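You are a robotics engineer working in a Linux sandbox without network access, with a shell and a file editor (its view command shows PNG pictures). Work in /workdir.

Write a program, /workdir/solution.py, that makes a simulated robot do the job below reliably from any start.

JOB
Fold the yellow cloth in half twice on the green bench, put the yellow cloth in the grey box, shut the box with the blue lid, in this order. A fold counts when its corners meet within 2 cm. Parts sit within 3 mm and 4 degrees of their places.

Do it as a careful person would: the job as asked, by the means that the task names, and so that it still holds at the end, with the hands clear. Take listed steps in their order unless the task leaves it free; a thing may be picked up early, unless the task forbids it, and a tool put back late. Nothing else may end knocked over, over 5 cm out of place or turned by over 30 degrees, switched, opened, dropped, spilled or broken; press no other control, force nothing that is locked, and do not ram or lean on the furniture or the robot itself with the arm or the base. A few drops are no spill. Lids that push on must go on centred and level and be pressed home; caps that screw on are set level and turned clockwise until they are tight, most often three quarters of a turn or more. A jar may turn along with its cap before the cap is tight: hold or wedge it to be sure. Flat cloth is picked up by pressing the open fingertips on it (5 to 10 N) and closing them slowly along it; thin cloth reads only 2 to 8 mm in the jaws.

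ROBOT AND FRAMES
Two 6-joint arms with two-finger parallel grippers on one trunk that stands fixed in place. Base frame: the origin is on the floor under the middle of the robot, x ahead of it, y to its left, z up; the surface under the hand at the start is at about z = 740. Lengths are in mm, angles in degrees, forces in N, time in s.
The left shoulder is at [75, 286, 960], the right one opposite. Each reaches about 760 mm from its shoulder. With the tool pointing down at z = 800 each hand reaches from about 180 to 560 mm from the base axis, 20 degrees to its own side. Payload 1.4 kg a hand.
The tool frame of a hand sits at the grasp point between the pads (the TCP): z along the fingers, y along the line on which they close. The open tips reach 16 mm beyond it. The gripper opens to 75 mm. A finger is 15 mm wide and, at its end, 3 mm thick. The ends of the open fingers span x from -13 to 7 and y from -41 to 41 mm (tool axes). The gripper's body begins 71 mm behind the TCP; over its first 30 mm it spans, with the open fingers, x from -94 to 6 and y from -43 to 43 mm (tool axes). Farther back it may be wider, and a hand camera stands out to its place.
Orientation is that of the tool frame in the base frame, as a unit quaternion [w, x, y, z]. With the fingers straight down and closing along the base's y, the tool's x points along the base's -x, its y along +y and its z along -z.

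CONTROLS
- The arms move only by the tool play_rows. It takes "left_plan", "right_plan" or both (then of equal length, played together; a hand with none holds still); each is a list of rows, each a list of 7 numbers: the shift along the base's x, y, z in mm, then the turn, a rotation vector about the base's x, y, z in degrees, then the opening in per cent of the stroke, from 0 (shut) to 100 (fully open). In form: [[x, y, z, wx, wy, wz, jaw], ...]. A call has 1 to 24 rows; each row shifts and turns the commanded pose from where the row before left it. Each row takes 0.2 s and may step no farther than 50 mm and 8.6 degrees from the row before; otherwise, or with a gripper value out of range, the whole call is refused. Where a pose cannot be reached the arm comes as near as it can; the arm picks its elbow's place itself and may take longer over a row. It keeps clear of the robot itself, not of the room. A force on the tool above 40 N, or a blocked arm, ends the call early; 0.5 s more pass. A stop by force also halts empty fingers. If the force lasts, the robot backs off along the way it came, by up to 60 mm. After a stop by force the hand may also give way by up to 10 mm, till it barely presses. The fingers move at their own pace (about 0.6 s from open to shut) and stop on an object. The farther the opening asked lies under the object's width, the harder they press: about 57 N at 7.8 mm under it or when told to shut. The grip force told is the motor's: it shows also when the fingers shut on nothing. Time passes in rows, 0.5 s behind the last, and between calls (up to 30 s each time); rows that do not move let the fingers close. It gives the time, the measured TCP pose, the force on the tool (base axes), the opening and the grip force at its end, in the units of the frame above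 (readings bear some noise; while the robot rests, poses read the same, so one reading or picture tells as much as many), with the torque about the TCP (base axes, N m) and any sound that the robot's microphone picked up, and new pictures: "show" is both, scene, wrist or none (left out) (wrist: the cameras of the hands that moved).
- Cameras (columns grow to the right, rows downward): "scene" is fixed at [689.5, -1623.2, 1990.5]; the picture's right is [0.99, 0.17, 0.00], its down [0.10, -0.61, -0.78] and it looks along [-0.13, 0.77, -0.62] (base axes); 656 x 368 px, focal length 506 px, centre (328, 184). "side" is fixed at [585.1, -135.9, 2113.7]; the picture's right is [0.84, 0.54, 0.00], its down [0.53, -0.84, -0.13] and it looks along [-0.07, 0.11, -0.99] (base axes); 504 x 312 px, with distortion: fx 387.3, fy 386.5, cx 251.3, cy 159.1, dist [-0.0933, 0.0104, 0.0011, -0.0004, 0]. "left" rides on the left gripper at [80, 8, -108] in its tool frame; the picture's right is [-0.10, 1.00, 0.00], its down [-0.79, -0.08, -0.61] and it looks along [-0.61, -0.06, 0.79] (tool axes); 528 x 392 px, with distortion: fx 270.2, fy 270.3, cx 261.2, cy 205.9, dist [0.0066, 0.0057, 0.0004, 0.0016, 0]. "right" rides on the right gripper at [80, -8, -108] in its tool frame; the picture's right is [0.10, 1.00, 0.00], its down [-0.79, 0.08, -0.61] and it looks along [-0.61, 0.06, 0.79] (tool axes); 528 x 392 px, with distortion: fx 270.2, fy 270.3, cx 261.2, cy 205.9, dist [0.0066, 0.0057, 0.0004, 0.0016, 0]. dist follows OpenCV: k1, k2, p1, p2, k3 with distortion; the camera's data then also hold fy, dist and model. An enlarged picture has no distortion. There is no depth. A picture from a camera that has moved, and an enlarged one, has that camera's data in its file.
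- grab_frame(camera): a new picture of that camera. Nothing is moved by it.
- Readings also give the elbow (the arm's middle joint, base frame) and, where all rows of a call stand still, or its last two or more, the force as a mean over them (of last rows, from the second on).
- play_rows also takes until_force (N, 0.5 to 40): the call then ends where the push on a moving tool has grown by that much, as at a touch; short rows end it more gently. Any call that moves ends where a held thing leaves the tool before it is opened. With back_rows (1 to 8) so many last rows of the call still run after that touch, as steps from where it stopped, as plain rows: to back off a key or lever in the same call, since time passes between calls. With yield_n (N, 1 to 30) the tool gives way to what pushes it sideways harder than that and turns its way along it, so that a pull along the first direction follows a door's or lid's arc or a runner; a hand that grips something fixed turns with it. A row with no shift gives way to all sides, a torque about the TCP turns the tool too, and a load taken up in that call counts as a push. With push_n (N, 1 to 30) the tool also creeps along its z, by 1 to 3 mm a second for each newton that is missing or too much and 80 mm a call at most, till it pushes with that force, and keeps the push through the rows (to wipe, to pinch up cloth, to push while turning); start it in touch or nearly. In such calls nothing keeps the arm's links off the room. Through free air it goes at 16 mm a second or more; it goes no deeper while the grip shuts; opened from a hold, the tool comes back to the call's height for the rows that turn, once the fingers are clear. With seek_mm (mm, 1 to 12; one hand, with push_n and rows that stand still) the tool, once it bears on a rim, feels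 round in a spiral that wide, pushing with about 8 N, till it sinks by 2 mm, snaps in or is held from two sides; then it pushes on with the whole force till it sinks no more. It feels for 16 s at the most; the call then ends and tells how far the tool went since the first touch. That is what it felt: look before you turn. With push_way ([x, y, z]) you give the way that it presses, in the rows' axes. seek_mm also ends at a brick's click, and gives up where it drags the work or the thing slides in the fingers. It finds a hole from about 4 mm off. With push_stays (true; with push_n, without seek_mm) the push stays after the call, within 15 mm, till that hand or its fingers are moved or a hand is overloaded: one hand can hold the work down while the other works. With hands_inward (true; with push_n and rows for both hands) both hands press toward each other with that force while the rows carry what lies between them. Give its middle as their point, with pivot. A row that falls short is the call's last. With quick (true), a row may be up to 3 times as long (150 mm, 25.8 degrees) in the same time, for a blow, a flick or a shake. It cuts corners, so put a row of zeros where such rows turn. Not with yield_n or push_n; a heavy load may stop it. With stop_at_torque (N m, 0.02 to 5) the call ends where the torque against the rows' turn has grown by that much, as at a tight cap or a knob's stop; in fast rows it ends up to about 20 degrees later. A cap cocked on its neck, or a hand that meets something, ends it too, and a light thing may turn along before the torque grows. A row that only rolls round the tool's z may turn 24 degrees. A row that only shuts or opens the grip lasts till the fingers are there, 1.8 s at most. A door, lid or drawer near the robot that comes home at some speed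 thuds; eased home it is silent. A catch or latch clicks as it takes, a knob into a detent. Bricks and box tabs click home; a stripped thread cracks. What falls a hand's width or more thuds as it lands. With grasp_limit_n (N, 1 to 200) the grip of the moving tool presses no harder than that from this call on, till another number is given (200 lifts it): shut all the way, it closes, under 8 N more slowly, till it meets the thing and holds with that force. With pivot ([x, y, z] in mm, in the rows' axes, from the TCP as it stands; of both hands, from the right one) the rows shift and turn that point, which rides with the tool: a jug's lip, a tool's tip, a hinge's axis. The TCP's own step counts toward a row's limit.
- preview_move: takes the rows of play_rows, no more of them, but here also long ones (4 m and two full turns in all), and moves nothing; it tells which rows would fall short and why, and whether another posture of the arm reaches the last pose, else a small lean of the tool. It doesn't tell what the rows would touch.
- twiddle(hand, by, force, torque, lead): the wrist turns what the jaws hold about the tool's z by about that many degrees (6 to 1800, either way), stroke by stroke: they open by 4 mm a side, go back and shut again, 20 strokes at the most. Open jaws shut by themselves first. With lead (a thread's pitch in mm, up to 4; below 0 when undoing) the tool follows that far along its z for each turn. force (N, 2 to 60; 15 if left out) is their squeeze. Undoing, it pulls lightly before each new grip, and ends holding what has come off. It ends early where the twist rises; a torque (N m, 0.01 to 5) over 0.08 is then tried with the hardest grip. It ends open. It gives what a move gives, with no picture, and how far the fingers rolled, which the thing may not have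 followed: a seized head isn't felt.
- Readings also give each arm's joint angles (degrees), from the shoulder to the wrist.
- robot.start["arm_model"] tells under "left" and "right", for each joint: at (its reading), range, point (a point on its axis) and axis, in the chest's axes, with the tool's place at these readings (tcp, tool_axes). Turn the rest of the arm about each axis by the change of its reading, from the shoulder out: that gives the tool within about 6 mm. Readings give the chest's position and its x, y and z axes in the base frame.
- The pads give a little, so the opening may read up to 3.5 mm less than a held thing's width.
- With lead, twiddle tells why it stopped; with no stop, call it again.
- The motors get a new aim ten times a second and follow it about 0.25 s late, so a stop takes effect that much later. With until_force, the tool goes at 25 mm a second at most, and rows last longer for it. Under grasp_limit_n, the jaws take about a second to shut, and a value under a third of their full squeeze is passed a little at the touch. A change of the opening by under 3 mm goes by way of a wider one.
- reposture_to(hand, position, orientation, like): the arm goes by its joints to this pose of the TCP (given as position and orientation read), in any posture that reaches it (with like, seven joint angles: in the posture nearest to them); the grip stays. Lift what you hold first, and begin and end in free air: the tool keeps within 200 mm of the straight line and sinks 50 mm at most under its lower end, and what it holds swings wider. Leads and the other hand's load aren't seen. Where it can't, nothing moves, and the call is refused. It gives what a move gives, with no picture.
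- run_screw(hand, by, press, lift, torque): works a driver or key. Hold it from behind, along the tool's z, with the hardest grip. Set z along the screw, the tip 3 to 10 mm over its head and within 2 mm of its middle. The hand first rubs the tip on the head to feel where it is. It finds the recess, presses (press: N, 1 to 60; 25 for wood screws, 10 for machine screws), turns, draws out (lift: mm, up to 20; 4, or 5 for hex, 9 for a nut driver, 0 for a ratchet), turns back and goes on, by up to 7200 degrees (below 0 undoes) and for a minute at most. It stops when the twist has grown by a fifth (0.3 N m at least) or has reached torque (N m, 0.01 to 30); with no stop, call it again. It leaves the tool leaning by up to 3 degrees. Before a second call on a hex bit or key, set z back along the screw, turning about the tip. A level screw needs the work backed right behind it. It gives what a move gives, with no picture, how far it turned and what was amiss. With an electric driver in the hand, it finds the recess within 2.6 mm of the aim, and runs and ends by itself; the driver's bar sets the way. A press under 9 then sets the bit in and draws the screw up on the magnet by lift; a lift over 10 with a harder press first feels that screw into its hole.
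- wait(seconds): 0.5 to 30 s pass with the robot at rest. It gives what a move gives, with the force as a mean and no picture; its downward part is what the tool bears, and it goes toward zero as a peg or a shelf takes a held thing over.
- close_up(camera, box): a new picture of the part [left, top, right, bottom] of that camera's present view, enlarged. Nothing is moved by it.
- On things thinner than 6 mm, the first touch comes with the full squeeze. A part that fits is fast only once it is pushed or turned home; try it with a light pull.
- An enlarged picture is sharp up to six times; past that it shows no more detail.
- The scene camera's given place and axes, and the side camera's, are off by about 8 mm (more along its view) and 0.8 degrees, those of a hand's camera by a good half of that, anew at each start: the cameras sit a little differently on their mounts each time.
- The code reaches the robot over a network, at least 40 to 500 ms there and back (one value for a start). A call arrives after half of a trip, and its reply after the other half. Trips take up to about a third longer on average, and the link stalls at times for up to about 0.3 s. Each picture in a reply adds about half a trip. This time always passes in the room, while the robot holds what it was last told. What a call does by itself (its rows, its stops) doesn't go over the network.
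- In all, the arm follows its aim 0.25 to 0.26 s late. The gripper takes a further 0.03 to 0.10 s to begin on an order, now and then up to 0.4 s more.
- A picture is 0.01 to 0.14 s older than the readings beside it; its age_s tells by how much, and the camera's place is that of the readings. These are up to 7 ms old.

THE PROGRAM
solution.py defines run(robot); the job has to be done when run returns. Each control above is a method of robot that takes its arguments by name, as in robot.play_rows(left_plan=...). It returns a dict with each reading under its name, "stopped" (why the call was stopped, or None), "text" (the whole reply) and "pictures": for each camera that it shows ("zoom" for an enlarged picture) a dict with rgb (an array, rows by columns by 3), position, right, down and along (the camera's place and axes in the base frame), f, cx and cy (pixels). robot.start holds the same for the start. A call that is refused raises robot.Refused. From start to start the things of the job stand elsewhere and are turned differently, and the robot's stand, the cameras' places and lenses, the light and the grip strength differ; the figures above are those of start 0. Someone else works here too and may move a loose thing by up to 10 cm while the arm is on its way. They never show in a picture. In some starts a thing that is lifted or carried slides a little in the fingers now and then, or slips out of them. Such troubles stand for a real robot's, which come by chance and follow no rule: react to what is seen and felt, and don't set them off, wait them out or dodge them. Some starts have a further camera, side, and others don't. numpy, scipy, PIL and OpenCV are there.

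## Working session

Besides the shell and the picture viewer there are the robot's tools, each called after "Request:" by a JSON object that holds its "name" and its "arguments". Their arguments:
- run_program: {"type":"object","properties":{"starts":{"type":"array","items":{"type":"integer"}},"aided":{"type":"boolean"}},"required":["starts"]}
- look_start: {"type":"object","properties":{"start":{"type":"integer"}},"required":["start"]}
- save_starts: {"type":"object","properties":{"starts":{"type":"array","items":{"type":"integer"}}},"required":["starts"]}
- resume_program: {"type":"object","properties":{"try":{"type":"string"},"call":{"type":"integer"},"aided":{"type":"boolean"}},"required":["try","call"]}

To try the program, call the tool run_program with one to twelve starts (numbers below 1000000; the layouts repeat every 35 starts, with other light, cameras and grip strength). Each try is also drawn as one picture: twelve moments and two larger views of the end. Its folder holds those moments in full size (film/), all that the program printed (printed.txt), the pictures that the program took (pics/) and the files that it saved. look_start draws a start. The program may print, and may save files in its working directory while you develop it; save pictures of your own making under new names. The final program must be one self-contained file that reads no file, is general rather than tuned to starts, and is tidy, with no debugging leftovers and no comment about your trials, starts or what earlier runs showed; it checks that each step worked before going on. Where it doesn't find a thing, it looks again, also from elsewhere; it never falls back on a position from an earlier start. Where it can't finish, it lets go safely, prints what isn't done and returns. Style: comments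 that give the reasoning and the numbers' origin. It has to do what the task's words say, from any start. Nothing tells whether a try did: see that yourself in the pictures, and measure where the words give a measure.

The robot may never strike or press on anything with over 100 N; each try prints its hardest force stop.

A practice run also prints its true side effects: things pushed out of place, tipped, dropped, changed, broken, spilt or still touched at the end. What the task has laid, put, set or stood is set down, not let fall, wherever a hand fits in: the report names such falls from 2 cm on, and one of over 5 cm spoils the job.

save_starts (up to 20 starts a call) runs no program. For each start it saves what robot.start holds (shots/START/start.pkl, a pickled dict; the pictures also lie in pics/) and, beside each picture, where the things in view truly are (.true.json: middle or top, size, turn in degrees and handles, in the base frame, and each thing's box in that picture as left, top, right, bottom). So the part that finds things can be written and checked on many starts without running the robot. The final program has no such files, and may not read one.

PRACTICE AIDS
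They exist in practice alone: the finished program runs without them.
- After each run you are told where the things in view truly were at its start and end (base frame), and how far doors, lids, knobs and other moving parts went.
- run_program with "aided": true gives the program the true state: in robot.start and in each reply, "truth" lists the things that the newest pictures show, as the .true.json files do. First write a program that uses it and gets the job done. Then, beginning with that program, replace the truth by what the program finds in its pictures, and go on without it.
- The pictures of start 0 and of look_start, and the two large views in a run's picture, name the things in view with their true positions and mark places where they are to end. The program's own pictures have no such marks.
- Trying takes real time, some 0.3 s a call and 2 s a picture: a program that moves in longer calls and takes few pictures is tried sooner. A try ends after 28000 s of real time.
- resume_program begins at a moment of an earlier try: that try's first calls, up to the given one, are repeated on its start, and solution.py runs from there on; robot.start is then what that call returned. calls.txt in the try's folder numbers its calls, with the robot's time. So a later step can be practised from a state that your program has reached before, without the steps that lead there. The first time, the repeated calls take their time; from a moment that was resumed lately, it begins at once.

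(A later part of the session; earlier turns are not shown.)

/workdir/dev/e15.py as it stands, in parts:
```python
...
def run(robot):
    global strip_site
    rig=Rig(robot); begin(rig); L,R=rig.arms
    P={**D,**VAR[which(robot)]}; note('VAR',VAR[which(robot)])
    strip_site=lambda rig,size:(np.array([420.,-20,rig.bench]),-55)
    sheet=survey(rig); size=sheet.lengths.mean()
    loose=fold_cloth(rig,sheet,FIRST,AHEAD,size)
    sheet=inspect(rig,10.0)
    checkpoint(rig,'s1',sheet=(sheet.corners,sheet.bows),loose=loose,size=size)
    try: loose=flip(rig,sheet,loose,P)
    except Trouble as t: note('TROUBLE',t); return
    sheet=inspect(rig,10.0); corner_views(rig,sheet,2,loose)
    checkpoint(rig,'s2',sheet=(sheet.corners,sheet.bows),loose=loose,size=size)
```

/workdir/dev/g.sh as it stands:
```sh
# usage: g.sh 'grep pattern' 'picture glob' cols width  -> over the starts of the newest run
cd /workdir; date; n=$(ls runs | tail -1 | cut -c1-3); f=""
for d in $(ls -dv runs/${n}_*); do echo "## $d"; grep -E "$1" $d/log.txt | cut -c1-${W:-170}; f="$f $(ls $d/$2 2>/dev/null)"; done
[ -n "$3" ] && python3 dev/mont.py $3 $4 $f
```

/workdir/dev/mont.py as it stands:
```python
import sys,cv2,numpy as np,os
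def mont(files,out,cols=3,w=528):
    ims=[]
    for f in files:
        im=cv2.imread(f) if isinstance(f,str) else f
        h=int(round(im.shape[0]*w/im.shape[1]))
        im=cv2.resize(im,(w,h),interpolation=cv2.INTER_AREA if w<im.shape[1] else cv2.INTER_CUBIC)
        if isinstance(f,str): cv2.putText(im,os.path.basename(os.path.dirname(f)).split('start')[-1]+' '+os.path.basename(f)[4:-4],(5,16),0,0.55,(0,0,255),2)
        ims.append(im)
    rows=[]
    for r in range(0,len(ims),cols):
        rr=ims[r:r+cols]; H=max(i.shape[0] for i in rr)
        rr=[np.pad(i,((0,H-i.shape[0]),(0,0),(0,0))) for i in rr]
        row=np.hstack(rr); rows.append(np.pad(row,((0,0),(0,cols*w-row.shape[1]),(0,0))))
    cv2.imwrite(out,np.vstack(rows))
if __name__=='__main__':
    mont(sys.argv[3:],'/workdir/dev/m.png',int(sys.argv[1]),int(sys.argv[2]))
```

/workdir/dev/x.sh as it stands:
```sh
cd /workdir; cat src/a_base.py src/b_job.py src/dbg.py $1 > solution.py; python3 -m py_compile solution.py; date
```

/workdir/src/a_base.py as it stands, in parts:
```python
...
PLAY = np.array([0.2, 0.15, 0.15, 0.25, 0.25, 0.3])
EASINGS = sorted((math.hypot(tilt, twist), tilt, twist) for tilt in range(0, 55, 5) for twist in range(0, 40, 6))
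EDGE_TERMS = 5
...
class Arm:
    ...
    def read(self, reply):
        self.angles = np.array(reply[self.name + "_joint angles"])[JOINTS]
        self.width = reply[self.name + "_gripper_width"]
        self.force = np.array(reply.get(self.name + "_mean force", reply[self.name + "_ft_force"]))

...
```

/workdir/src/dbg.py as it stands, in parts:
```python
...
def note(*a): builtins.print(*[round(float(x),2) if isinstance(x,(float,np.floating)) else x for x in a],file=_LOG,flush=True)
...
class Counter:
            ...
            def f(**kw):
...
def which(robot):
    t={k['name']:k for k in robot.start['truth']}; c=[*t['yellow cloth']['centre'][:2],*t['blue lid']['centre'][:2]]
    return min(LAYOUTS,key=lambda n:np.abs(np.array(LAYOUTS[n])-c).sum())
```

View /workdir/dev/m.png

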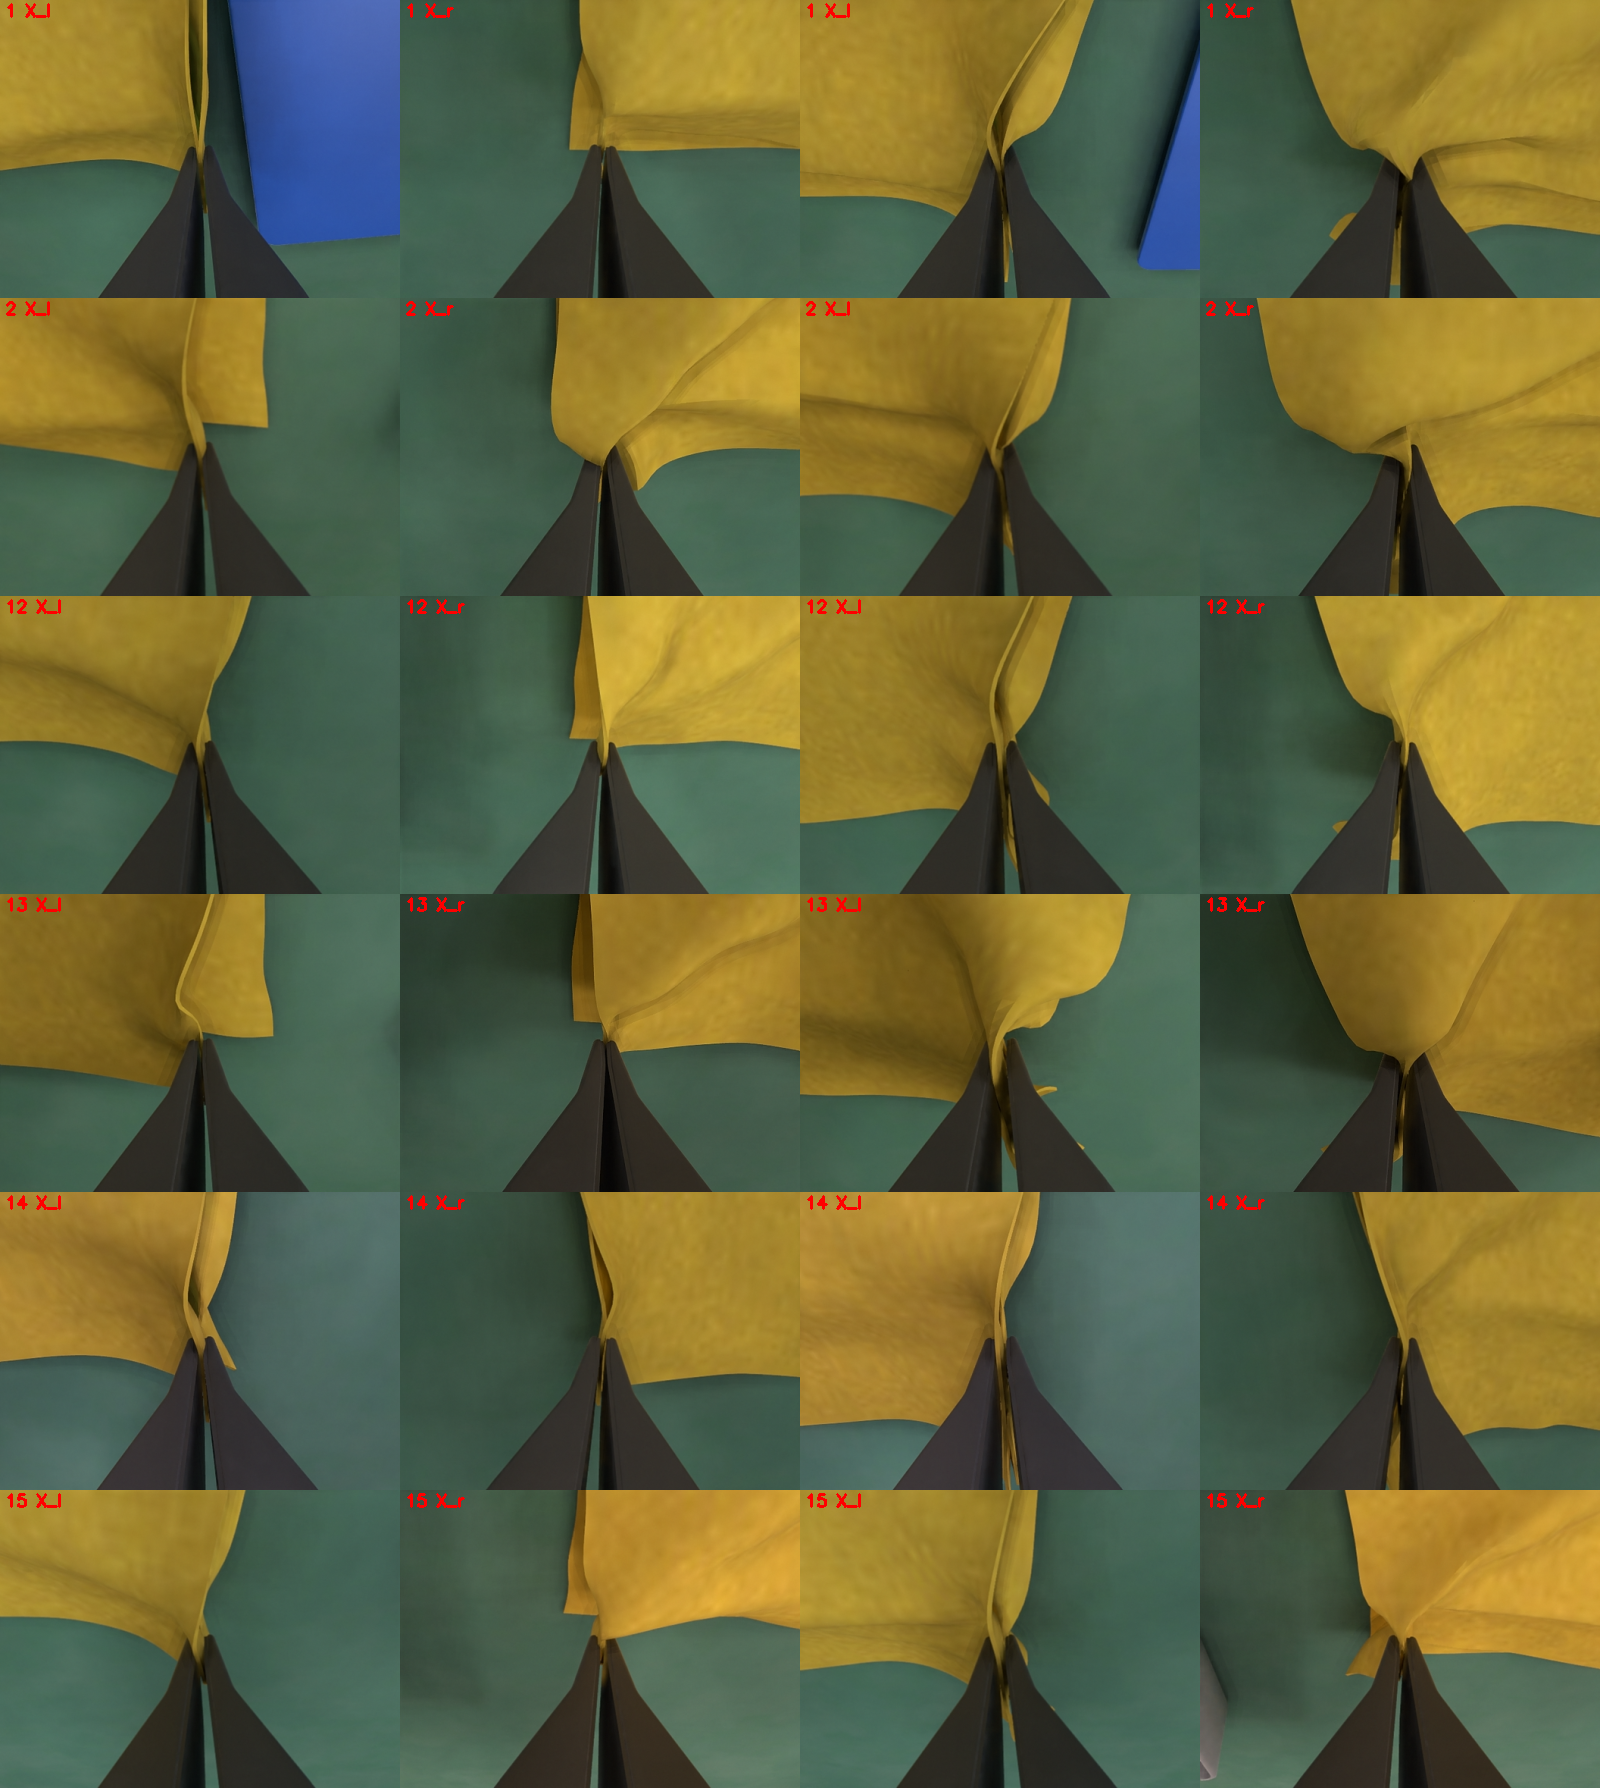

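```bash
cd /workdir && python3 - <<'E'
s=open('src/a_base.py').read()
s=s.replace("for tilt in range(0, 55, 5) for twist","for tilt in range(-30, 55, 5) for twist")
open('src/a_base.py','w').write(s)
s=open('dev/e15.py').read()
s=s.replace("strip_site=lambda rig,size:(np.array([420.,-20,rig.bench]),-55)","sg=1 if which(robot) in (1,2,14,13) else -1\n    strip_site=lambda rig,size:(np.array([445.,-30*sg,rig.bench]),-55*sg)")
open('dev/e15.py','w').write(s)
E
cat > dev/wrap.py <<'E'

_run=run
def run(robot):
    import traceback
    try: _run(robot)
    except Exception as e: note('TROUBLE crash',repr(e),[f'{f.name}:{f.lineno}' for f in traceback.extract_tb(e.__traceback__)][1:])
E
echo 'cd /workdir; cat src/a_base.py src/b_job.py src/dbg.py "$@" dev/wrap.py > solution.py; python3 -m py_compile solution.py; date' > dev/x.sh
sed -i 's|^cd /workdir; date; n=|cd /workdir; rm -f dev/m.png; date; n=|; s|cut -c1-${W:-170}|sed -E "s/\\[.*err.*\\] w/w/; s/array//g" \| grep -v "moved. [123] " \| cut -c1-${W:-170}|' dev/g.sh; cat dev/g.sh; bash dev/x.sh dev/e15.py
```

```text
# usage: g.sh 'grep pattern' 'picture glob' cols width  -> over the starts of the newest run
cd /workdir; rm -f dev/m.png; date; n=$(ls runs | tail -1 | cut -c1-3); f=""
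for d in $(ls -dv runs/${n}_*); do echo "## $d"; grep -E "$1" $d/log.txt | sed -E "s/\[.*err.*\] w/w/; s/array//g" | grep -v "moved. [123] " | cut -c1-${W:-170}; f="$f $(ls $d/$2 2>/dev/null)"; done
[ -n "$3" ] && python3 dev/mont.py $3 $4 $f
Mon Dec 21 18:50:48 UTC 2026
```

Request:
{"name": "run_program", "arguments": {"starts": [1,2,12,13,14,15], "aided": true}}

```text
start 1: the program ran to its end; ended at 88 s after 58 calls; force stops 0; side effects: gc cloth is still touched; picture: runs/028_start1/film.png
truly, at the start (base frame, mm): yellow cloth middle [479.0, -72.0, 741.0]; green bench top [599.0, -50.0, 740.0], turned -90.0 degrees; box top [450.0, -370.0, 744.0], turned -90.0 degrees; blue lid middle [436.0, 246.0, 758.0], turned 1.0 degrees; grey box middle [450.0, -370.0, 762.0], turned -90.0 degrees
truly, at the end (base frame, mm): yellow cloth middle [434.0, -6.0, 746.0]; green bench top [599.0, -50.0, 740.0], turned -90.0 degrees; box top [450.0, -370.0, 744.0], turned -90.0 degrees; blue lid middle [436.0, 246.0, 758.0], turned 1.0 degrees; grey box middle [450.0, -370.0, 762.0], turned -90.0 degrees

start 2: the program ran to its end; ended at 83 s after 59 calls; force stops 0; side effects: gc cloth is still touched; picture: runs/028_start2/film.png
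truly, at the start (base frame, mm): yellow cloth middle [447.0, -26.0, 741.0]; green bench top [549.0, -50.0, 740.0], turned -90.0 degrees; box top [400.0, -370.0, 744.0], turned -90.0 degrees; blue lid middle [412.0, 326.0, 758.0], turned -103.0 degrees; grey box middle [400.0, -370.0, 762.0], turned -90.0 degrees
truly, at the end (base frame, mm): yellow cloth middle [443.0, -11.0, 748.0]; green bench top [549.0, -50.0, 740.0], turned -90.0 degrees; box top [400.0, -370.0, 744.0], turned -90.0 degrees; blue lid middle [412.0, 326.0, 758.0], turned -103.0 degrees; grey box middle [400.0, -370.0, 762.0], turned -90.0 degrees

start 12: the program ran to its end; ended at 77 s after 53 calls; force stops 0; side effects: gc cloth is still touched; picture: runs/028_start12/film.png
truly, at the start (base frame, mm): yellow cloth middle [458.0, -19.0, 741.0]; green bench top [599.0, 0.0, 740.0], turned -90.0 degrees; box top [450.0, -320.0, 744.0], turned -90.0 degrees; blue lid middle [472.0, 371.0, 758.0], turned 111.0 degrees; grey box middle [450.0, -320.0, 762.0], turned -90.0 degrees
truly, at the end (base frame, mm): yellow cloth middle [434.0, 42.0, 748.0]; green bench top [599.0, 0.0, 740.0], turned -90.0 degrees; box top [450.0, -320.0, 744.0], turned -90.0 degrees; blue lid middle [472.0, 371.0, 758.0], turned 111.0 degrees; grey box middle [450.0, -320.0, 762.0], turned -90.0 degrees

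start 13: the program ran to its end; ended at 93 s after 60 calls; force stops 0; side effects: gc cloth is still touched; picture: runs/028_start13/film.png
truly, at the start (base frame, mm): yellow cloth middle [426.0, -17.0, 741.0]; green bench top [599.0, 0.0, 740.0], turned -90.0 degrees; box top [450.0, -320.0, 744.0], turned -90.0 degrees; blue lid middle [504.0, 355.0, 758.0], turned 124.0 degrees; grey box middle [450.0, -320.0, 762.0], turned -90.0 degrees
truly, at the end (base frame, mm): yellow cloth middle [442.0, -21.0, 748.0]; green bench top [599.0, 0.0, 740.0], turned -90.0 degrees; box top [450.0, -320.0, 744.0], turned -90.0 degrees; blue lid middle [504.0, 355.0, 758.0], turned 124.0 degrees; grey box middle [450.0, -320.0, 762.0], turned -90.0 degrees

start 14: the program ran to its end; ended at 86 s after 57 calls; force stops 0; side effects: gc cloth is still touched; picture: runs/028_start14/film.png
truly, at the start (base frame, mm): yellow cloth middle [416.0, -40.0, 741.0]; green bench top [549.0, -50.0, 740.0], turned -90.0 degrees; box top [400.0, -370.0, 744.0], turned -90.0 degrees; blue lid middle [440.0, 389.0, 758.0], turned -97.0 degrees; grey box middle [400.0, -370.0, 762.0], turned -90.0 degrees
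truly, at the end (base frame, mm): yellow cloth middle [445.0, -4.0, 748.0]; green bench top [549.0, -50.0, 740.0], turned -90.0 degrees; box top [400.0, -370.0, 744.0], turned -90.0 degrees; blue lid middle [440.0, 389.0, 758.0], turned -97.0 degrees; grey box middle [400.0, -370.0, 762.0], turned -90.0 degrees

start 15: the program ran to its end; ended at 100 s after 61 calls; force stops 0; side effects: gc cloth is still touched; picture: runs/028_start15/film.png
truly, at the start (base frame, mm): yellow cloth middle [434.0, -15.0, 741.0]; green bench top [599.0, 0.0, 740.0], turned -90.0 degrees; box top [450.0, -320.0, 744.0], turned -90.0 degrees; blue lid middle [448.0, 346.0, 758.0], turned -45.0 degrees; grey box middle [450.0, -320.0, 762.0], turned -90.0 degrees
truly, at the end (base frame, mm): yellow cloth middle [445.0, 37.0, 748.0]; green bench top [599.0, 0.0, 740.0], turned -90.0 degrees; box top [450.0, -320.0, 744.0], turned -90.0 degrees; blue lid middle [435.0, 402.0, 758.0], turned -46.0 degrees; grey box middle [450.0, -320.0, 762.0], turned -90.0 degrees
```

```bash
cd /workdir && W=170 bash dev/g.sh '^(VAR|shut|TROU|flip|drag|track|STOP|  .moved.*(box|lid))' 'z*X[up]*.png' 6 320
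```

```text
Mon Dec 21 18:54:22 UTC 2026
## runs/028_start1
VAR {}
shut l 37.8 w 2.1
shut r 37.8 w 2.0
flip [ 349.  -103.   740.3] 34.88 111.2 [26. 26.] -2.39
drag 100 124.72 [32. 20.]
shut l 73.9 w 7.7
shut r 73.9 w 1.8
track [-76.7 -27.1  -0.4] [-82.  -57.2  -0. ] 137
TROUBLE the right hand cannot reach [507. -34. 749.]
## runs/028_start2
VAR {'iron': 20}
shut l 35.3 w 2.1
shut r 35.3 w 2.1
flip [ 346.5 -103.9  741.7] 34.6 111.41 [26. 26.] -2.57
drag 90 123.16 [26. 26.]
shut l 69.2 w 5.5
shut r 69.2 w 6.5
track [-66.3 -24.    1.2] [-74.1 -51.1  -0. ] 137
TROUBLE the right hand cannot reach [515. -34. 751.]
## runs/028_start12
VAR {'bite': 22, 'opening': 38}
shut l 37.6 w 2.3
shut r 37.6 w 2.1
flip [342.5 109.1 741.8] -34.41 102.46 [26. 26.] -7.95
drag 80 126.59 [20. 32.]
shut l 73.5 w 0.7
shut r 73.5 w 7.6
TROUBLE the cloth slipped out of the fingers
## runs/028_start13
VAR {'bite': 35, 'opening': 50, 'iron': 20}
shut l 42.0 w 2.0
shut r 42.0 w 1.9
flip [ 350.2 -100.8  741.4] 35.21 113.21 [26. 26.] -1.41
drag 90 116.12 [32. 20.]
shut l 78.8 w 3.0
shut r 78.8 w 2.0
track [-55.3 -38.7  -2.6] [-73.5 -51.9  -0. ] 137
TROUBLE the right hand cannot reach [514. -52. 750.]
## runs/028_start14
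VAR {'lean': 6, 'force': 16}
shut l 37.0 w 2.2
shut r 37.0 w 2.1
flip [ 346.8 -104.9  741. ] 34.42 112.47 [26. 26.] -2.39
drag 90 124.53 [38. 14.]
shut l 72.0 w 4.1
shut r 72.0 w 6.3
track [-63.  -18.6   1.8] [-74.2 -50.9  -0. ] 109
TROUBLE the right hand cannot reach [522. -29. 750.]
## runs/028_start15
VAR {'back': -10}
shut l 43.3 w 2.0
shut r 43.3 w 1.9
flip [343.6 106.8 741.2] -33.63 101.04 [26. 26.] -6.23
drag 110 119.37 [14. 38.]
  [moved] 46 72.9 blue lid [435.0, 402.0, 758.0] -46.0
shut l 83.9 w 1.3
shut r 83.9 w 5.8
track [-63.3  58.8   9.3] [-91.6  60.9   0. ] 108
TROUBLE the left hand cannot reach [499.  74. 750.]
```

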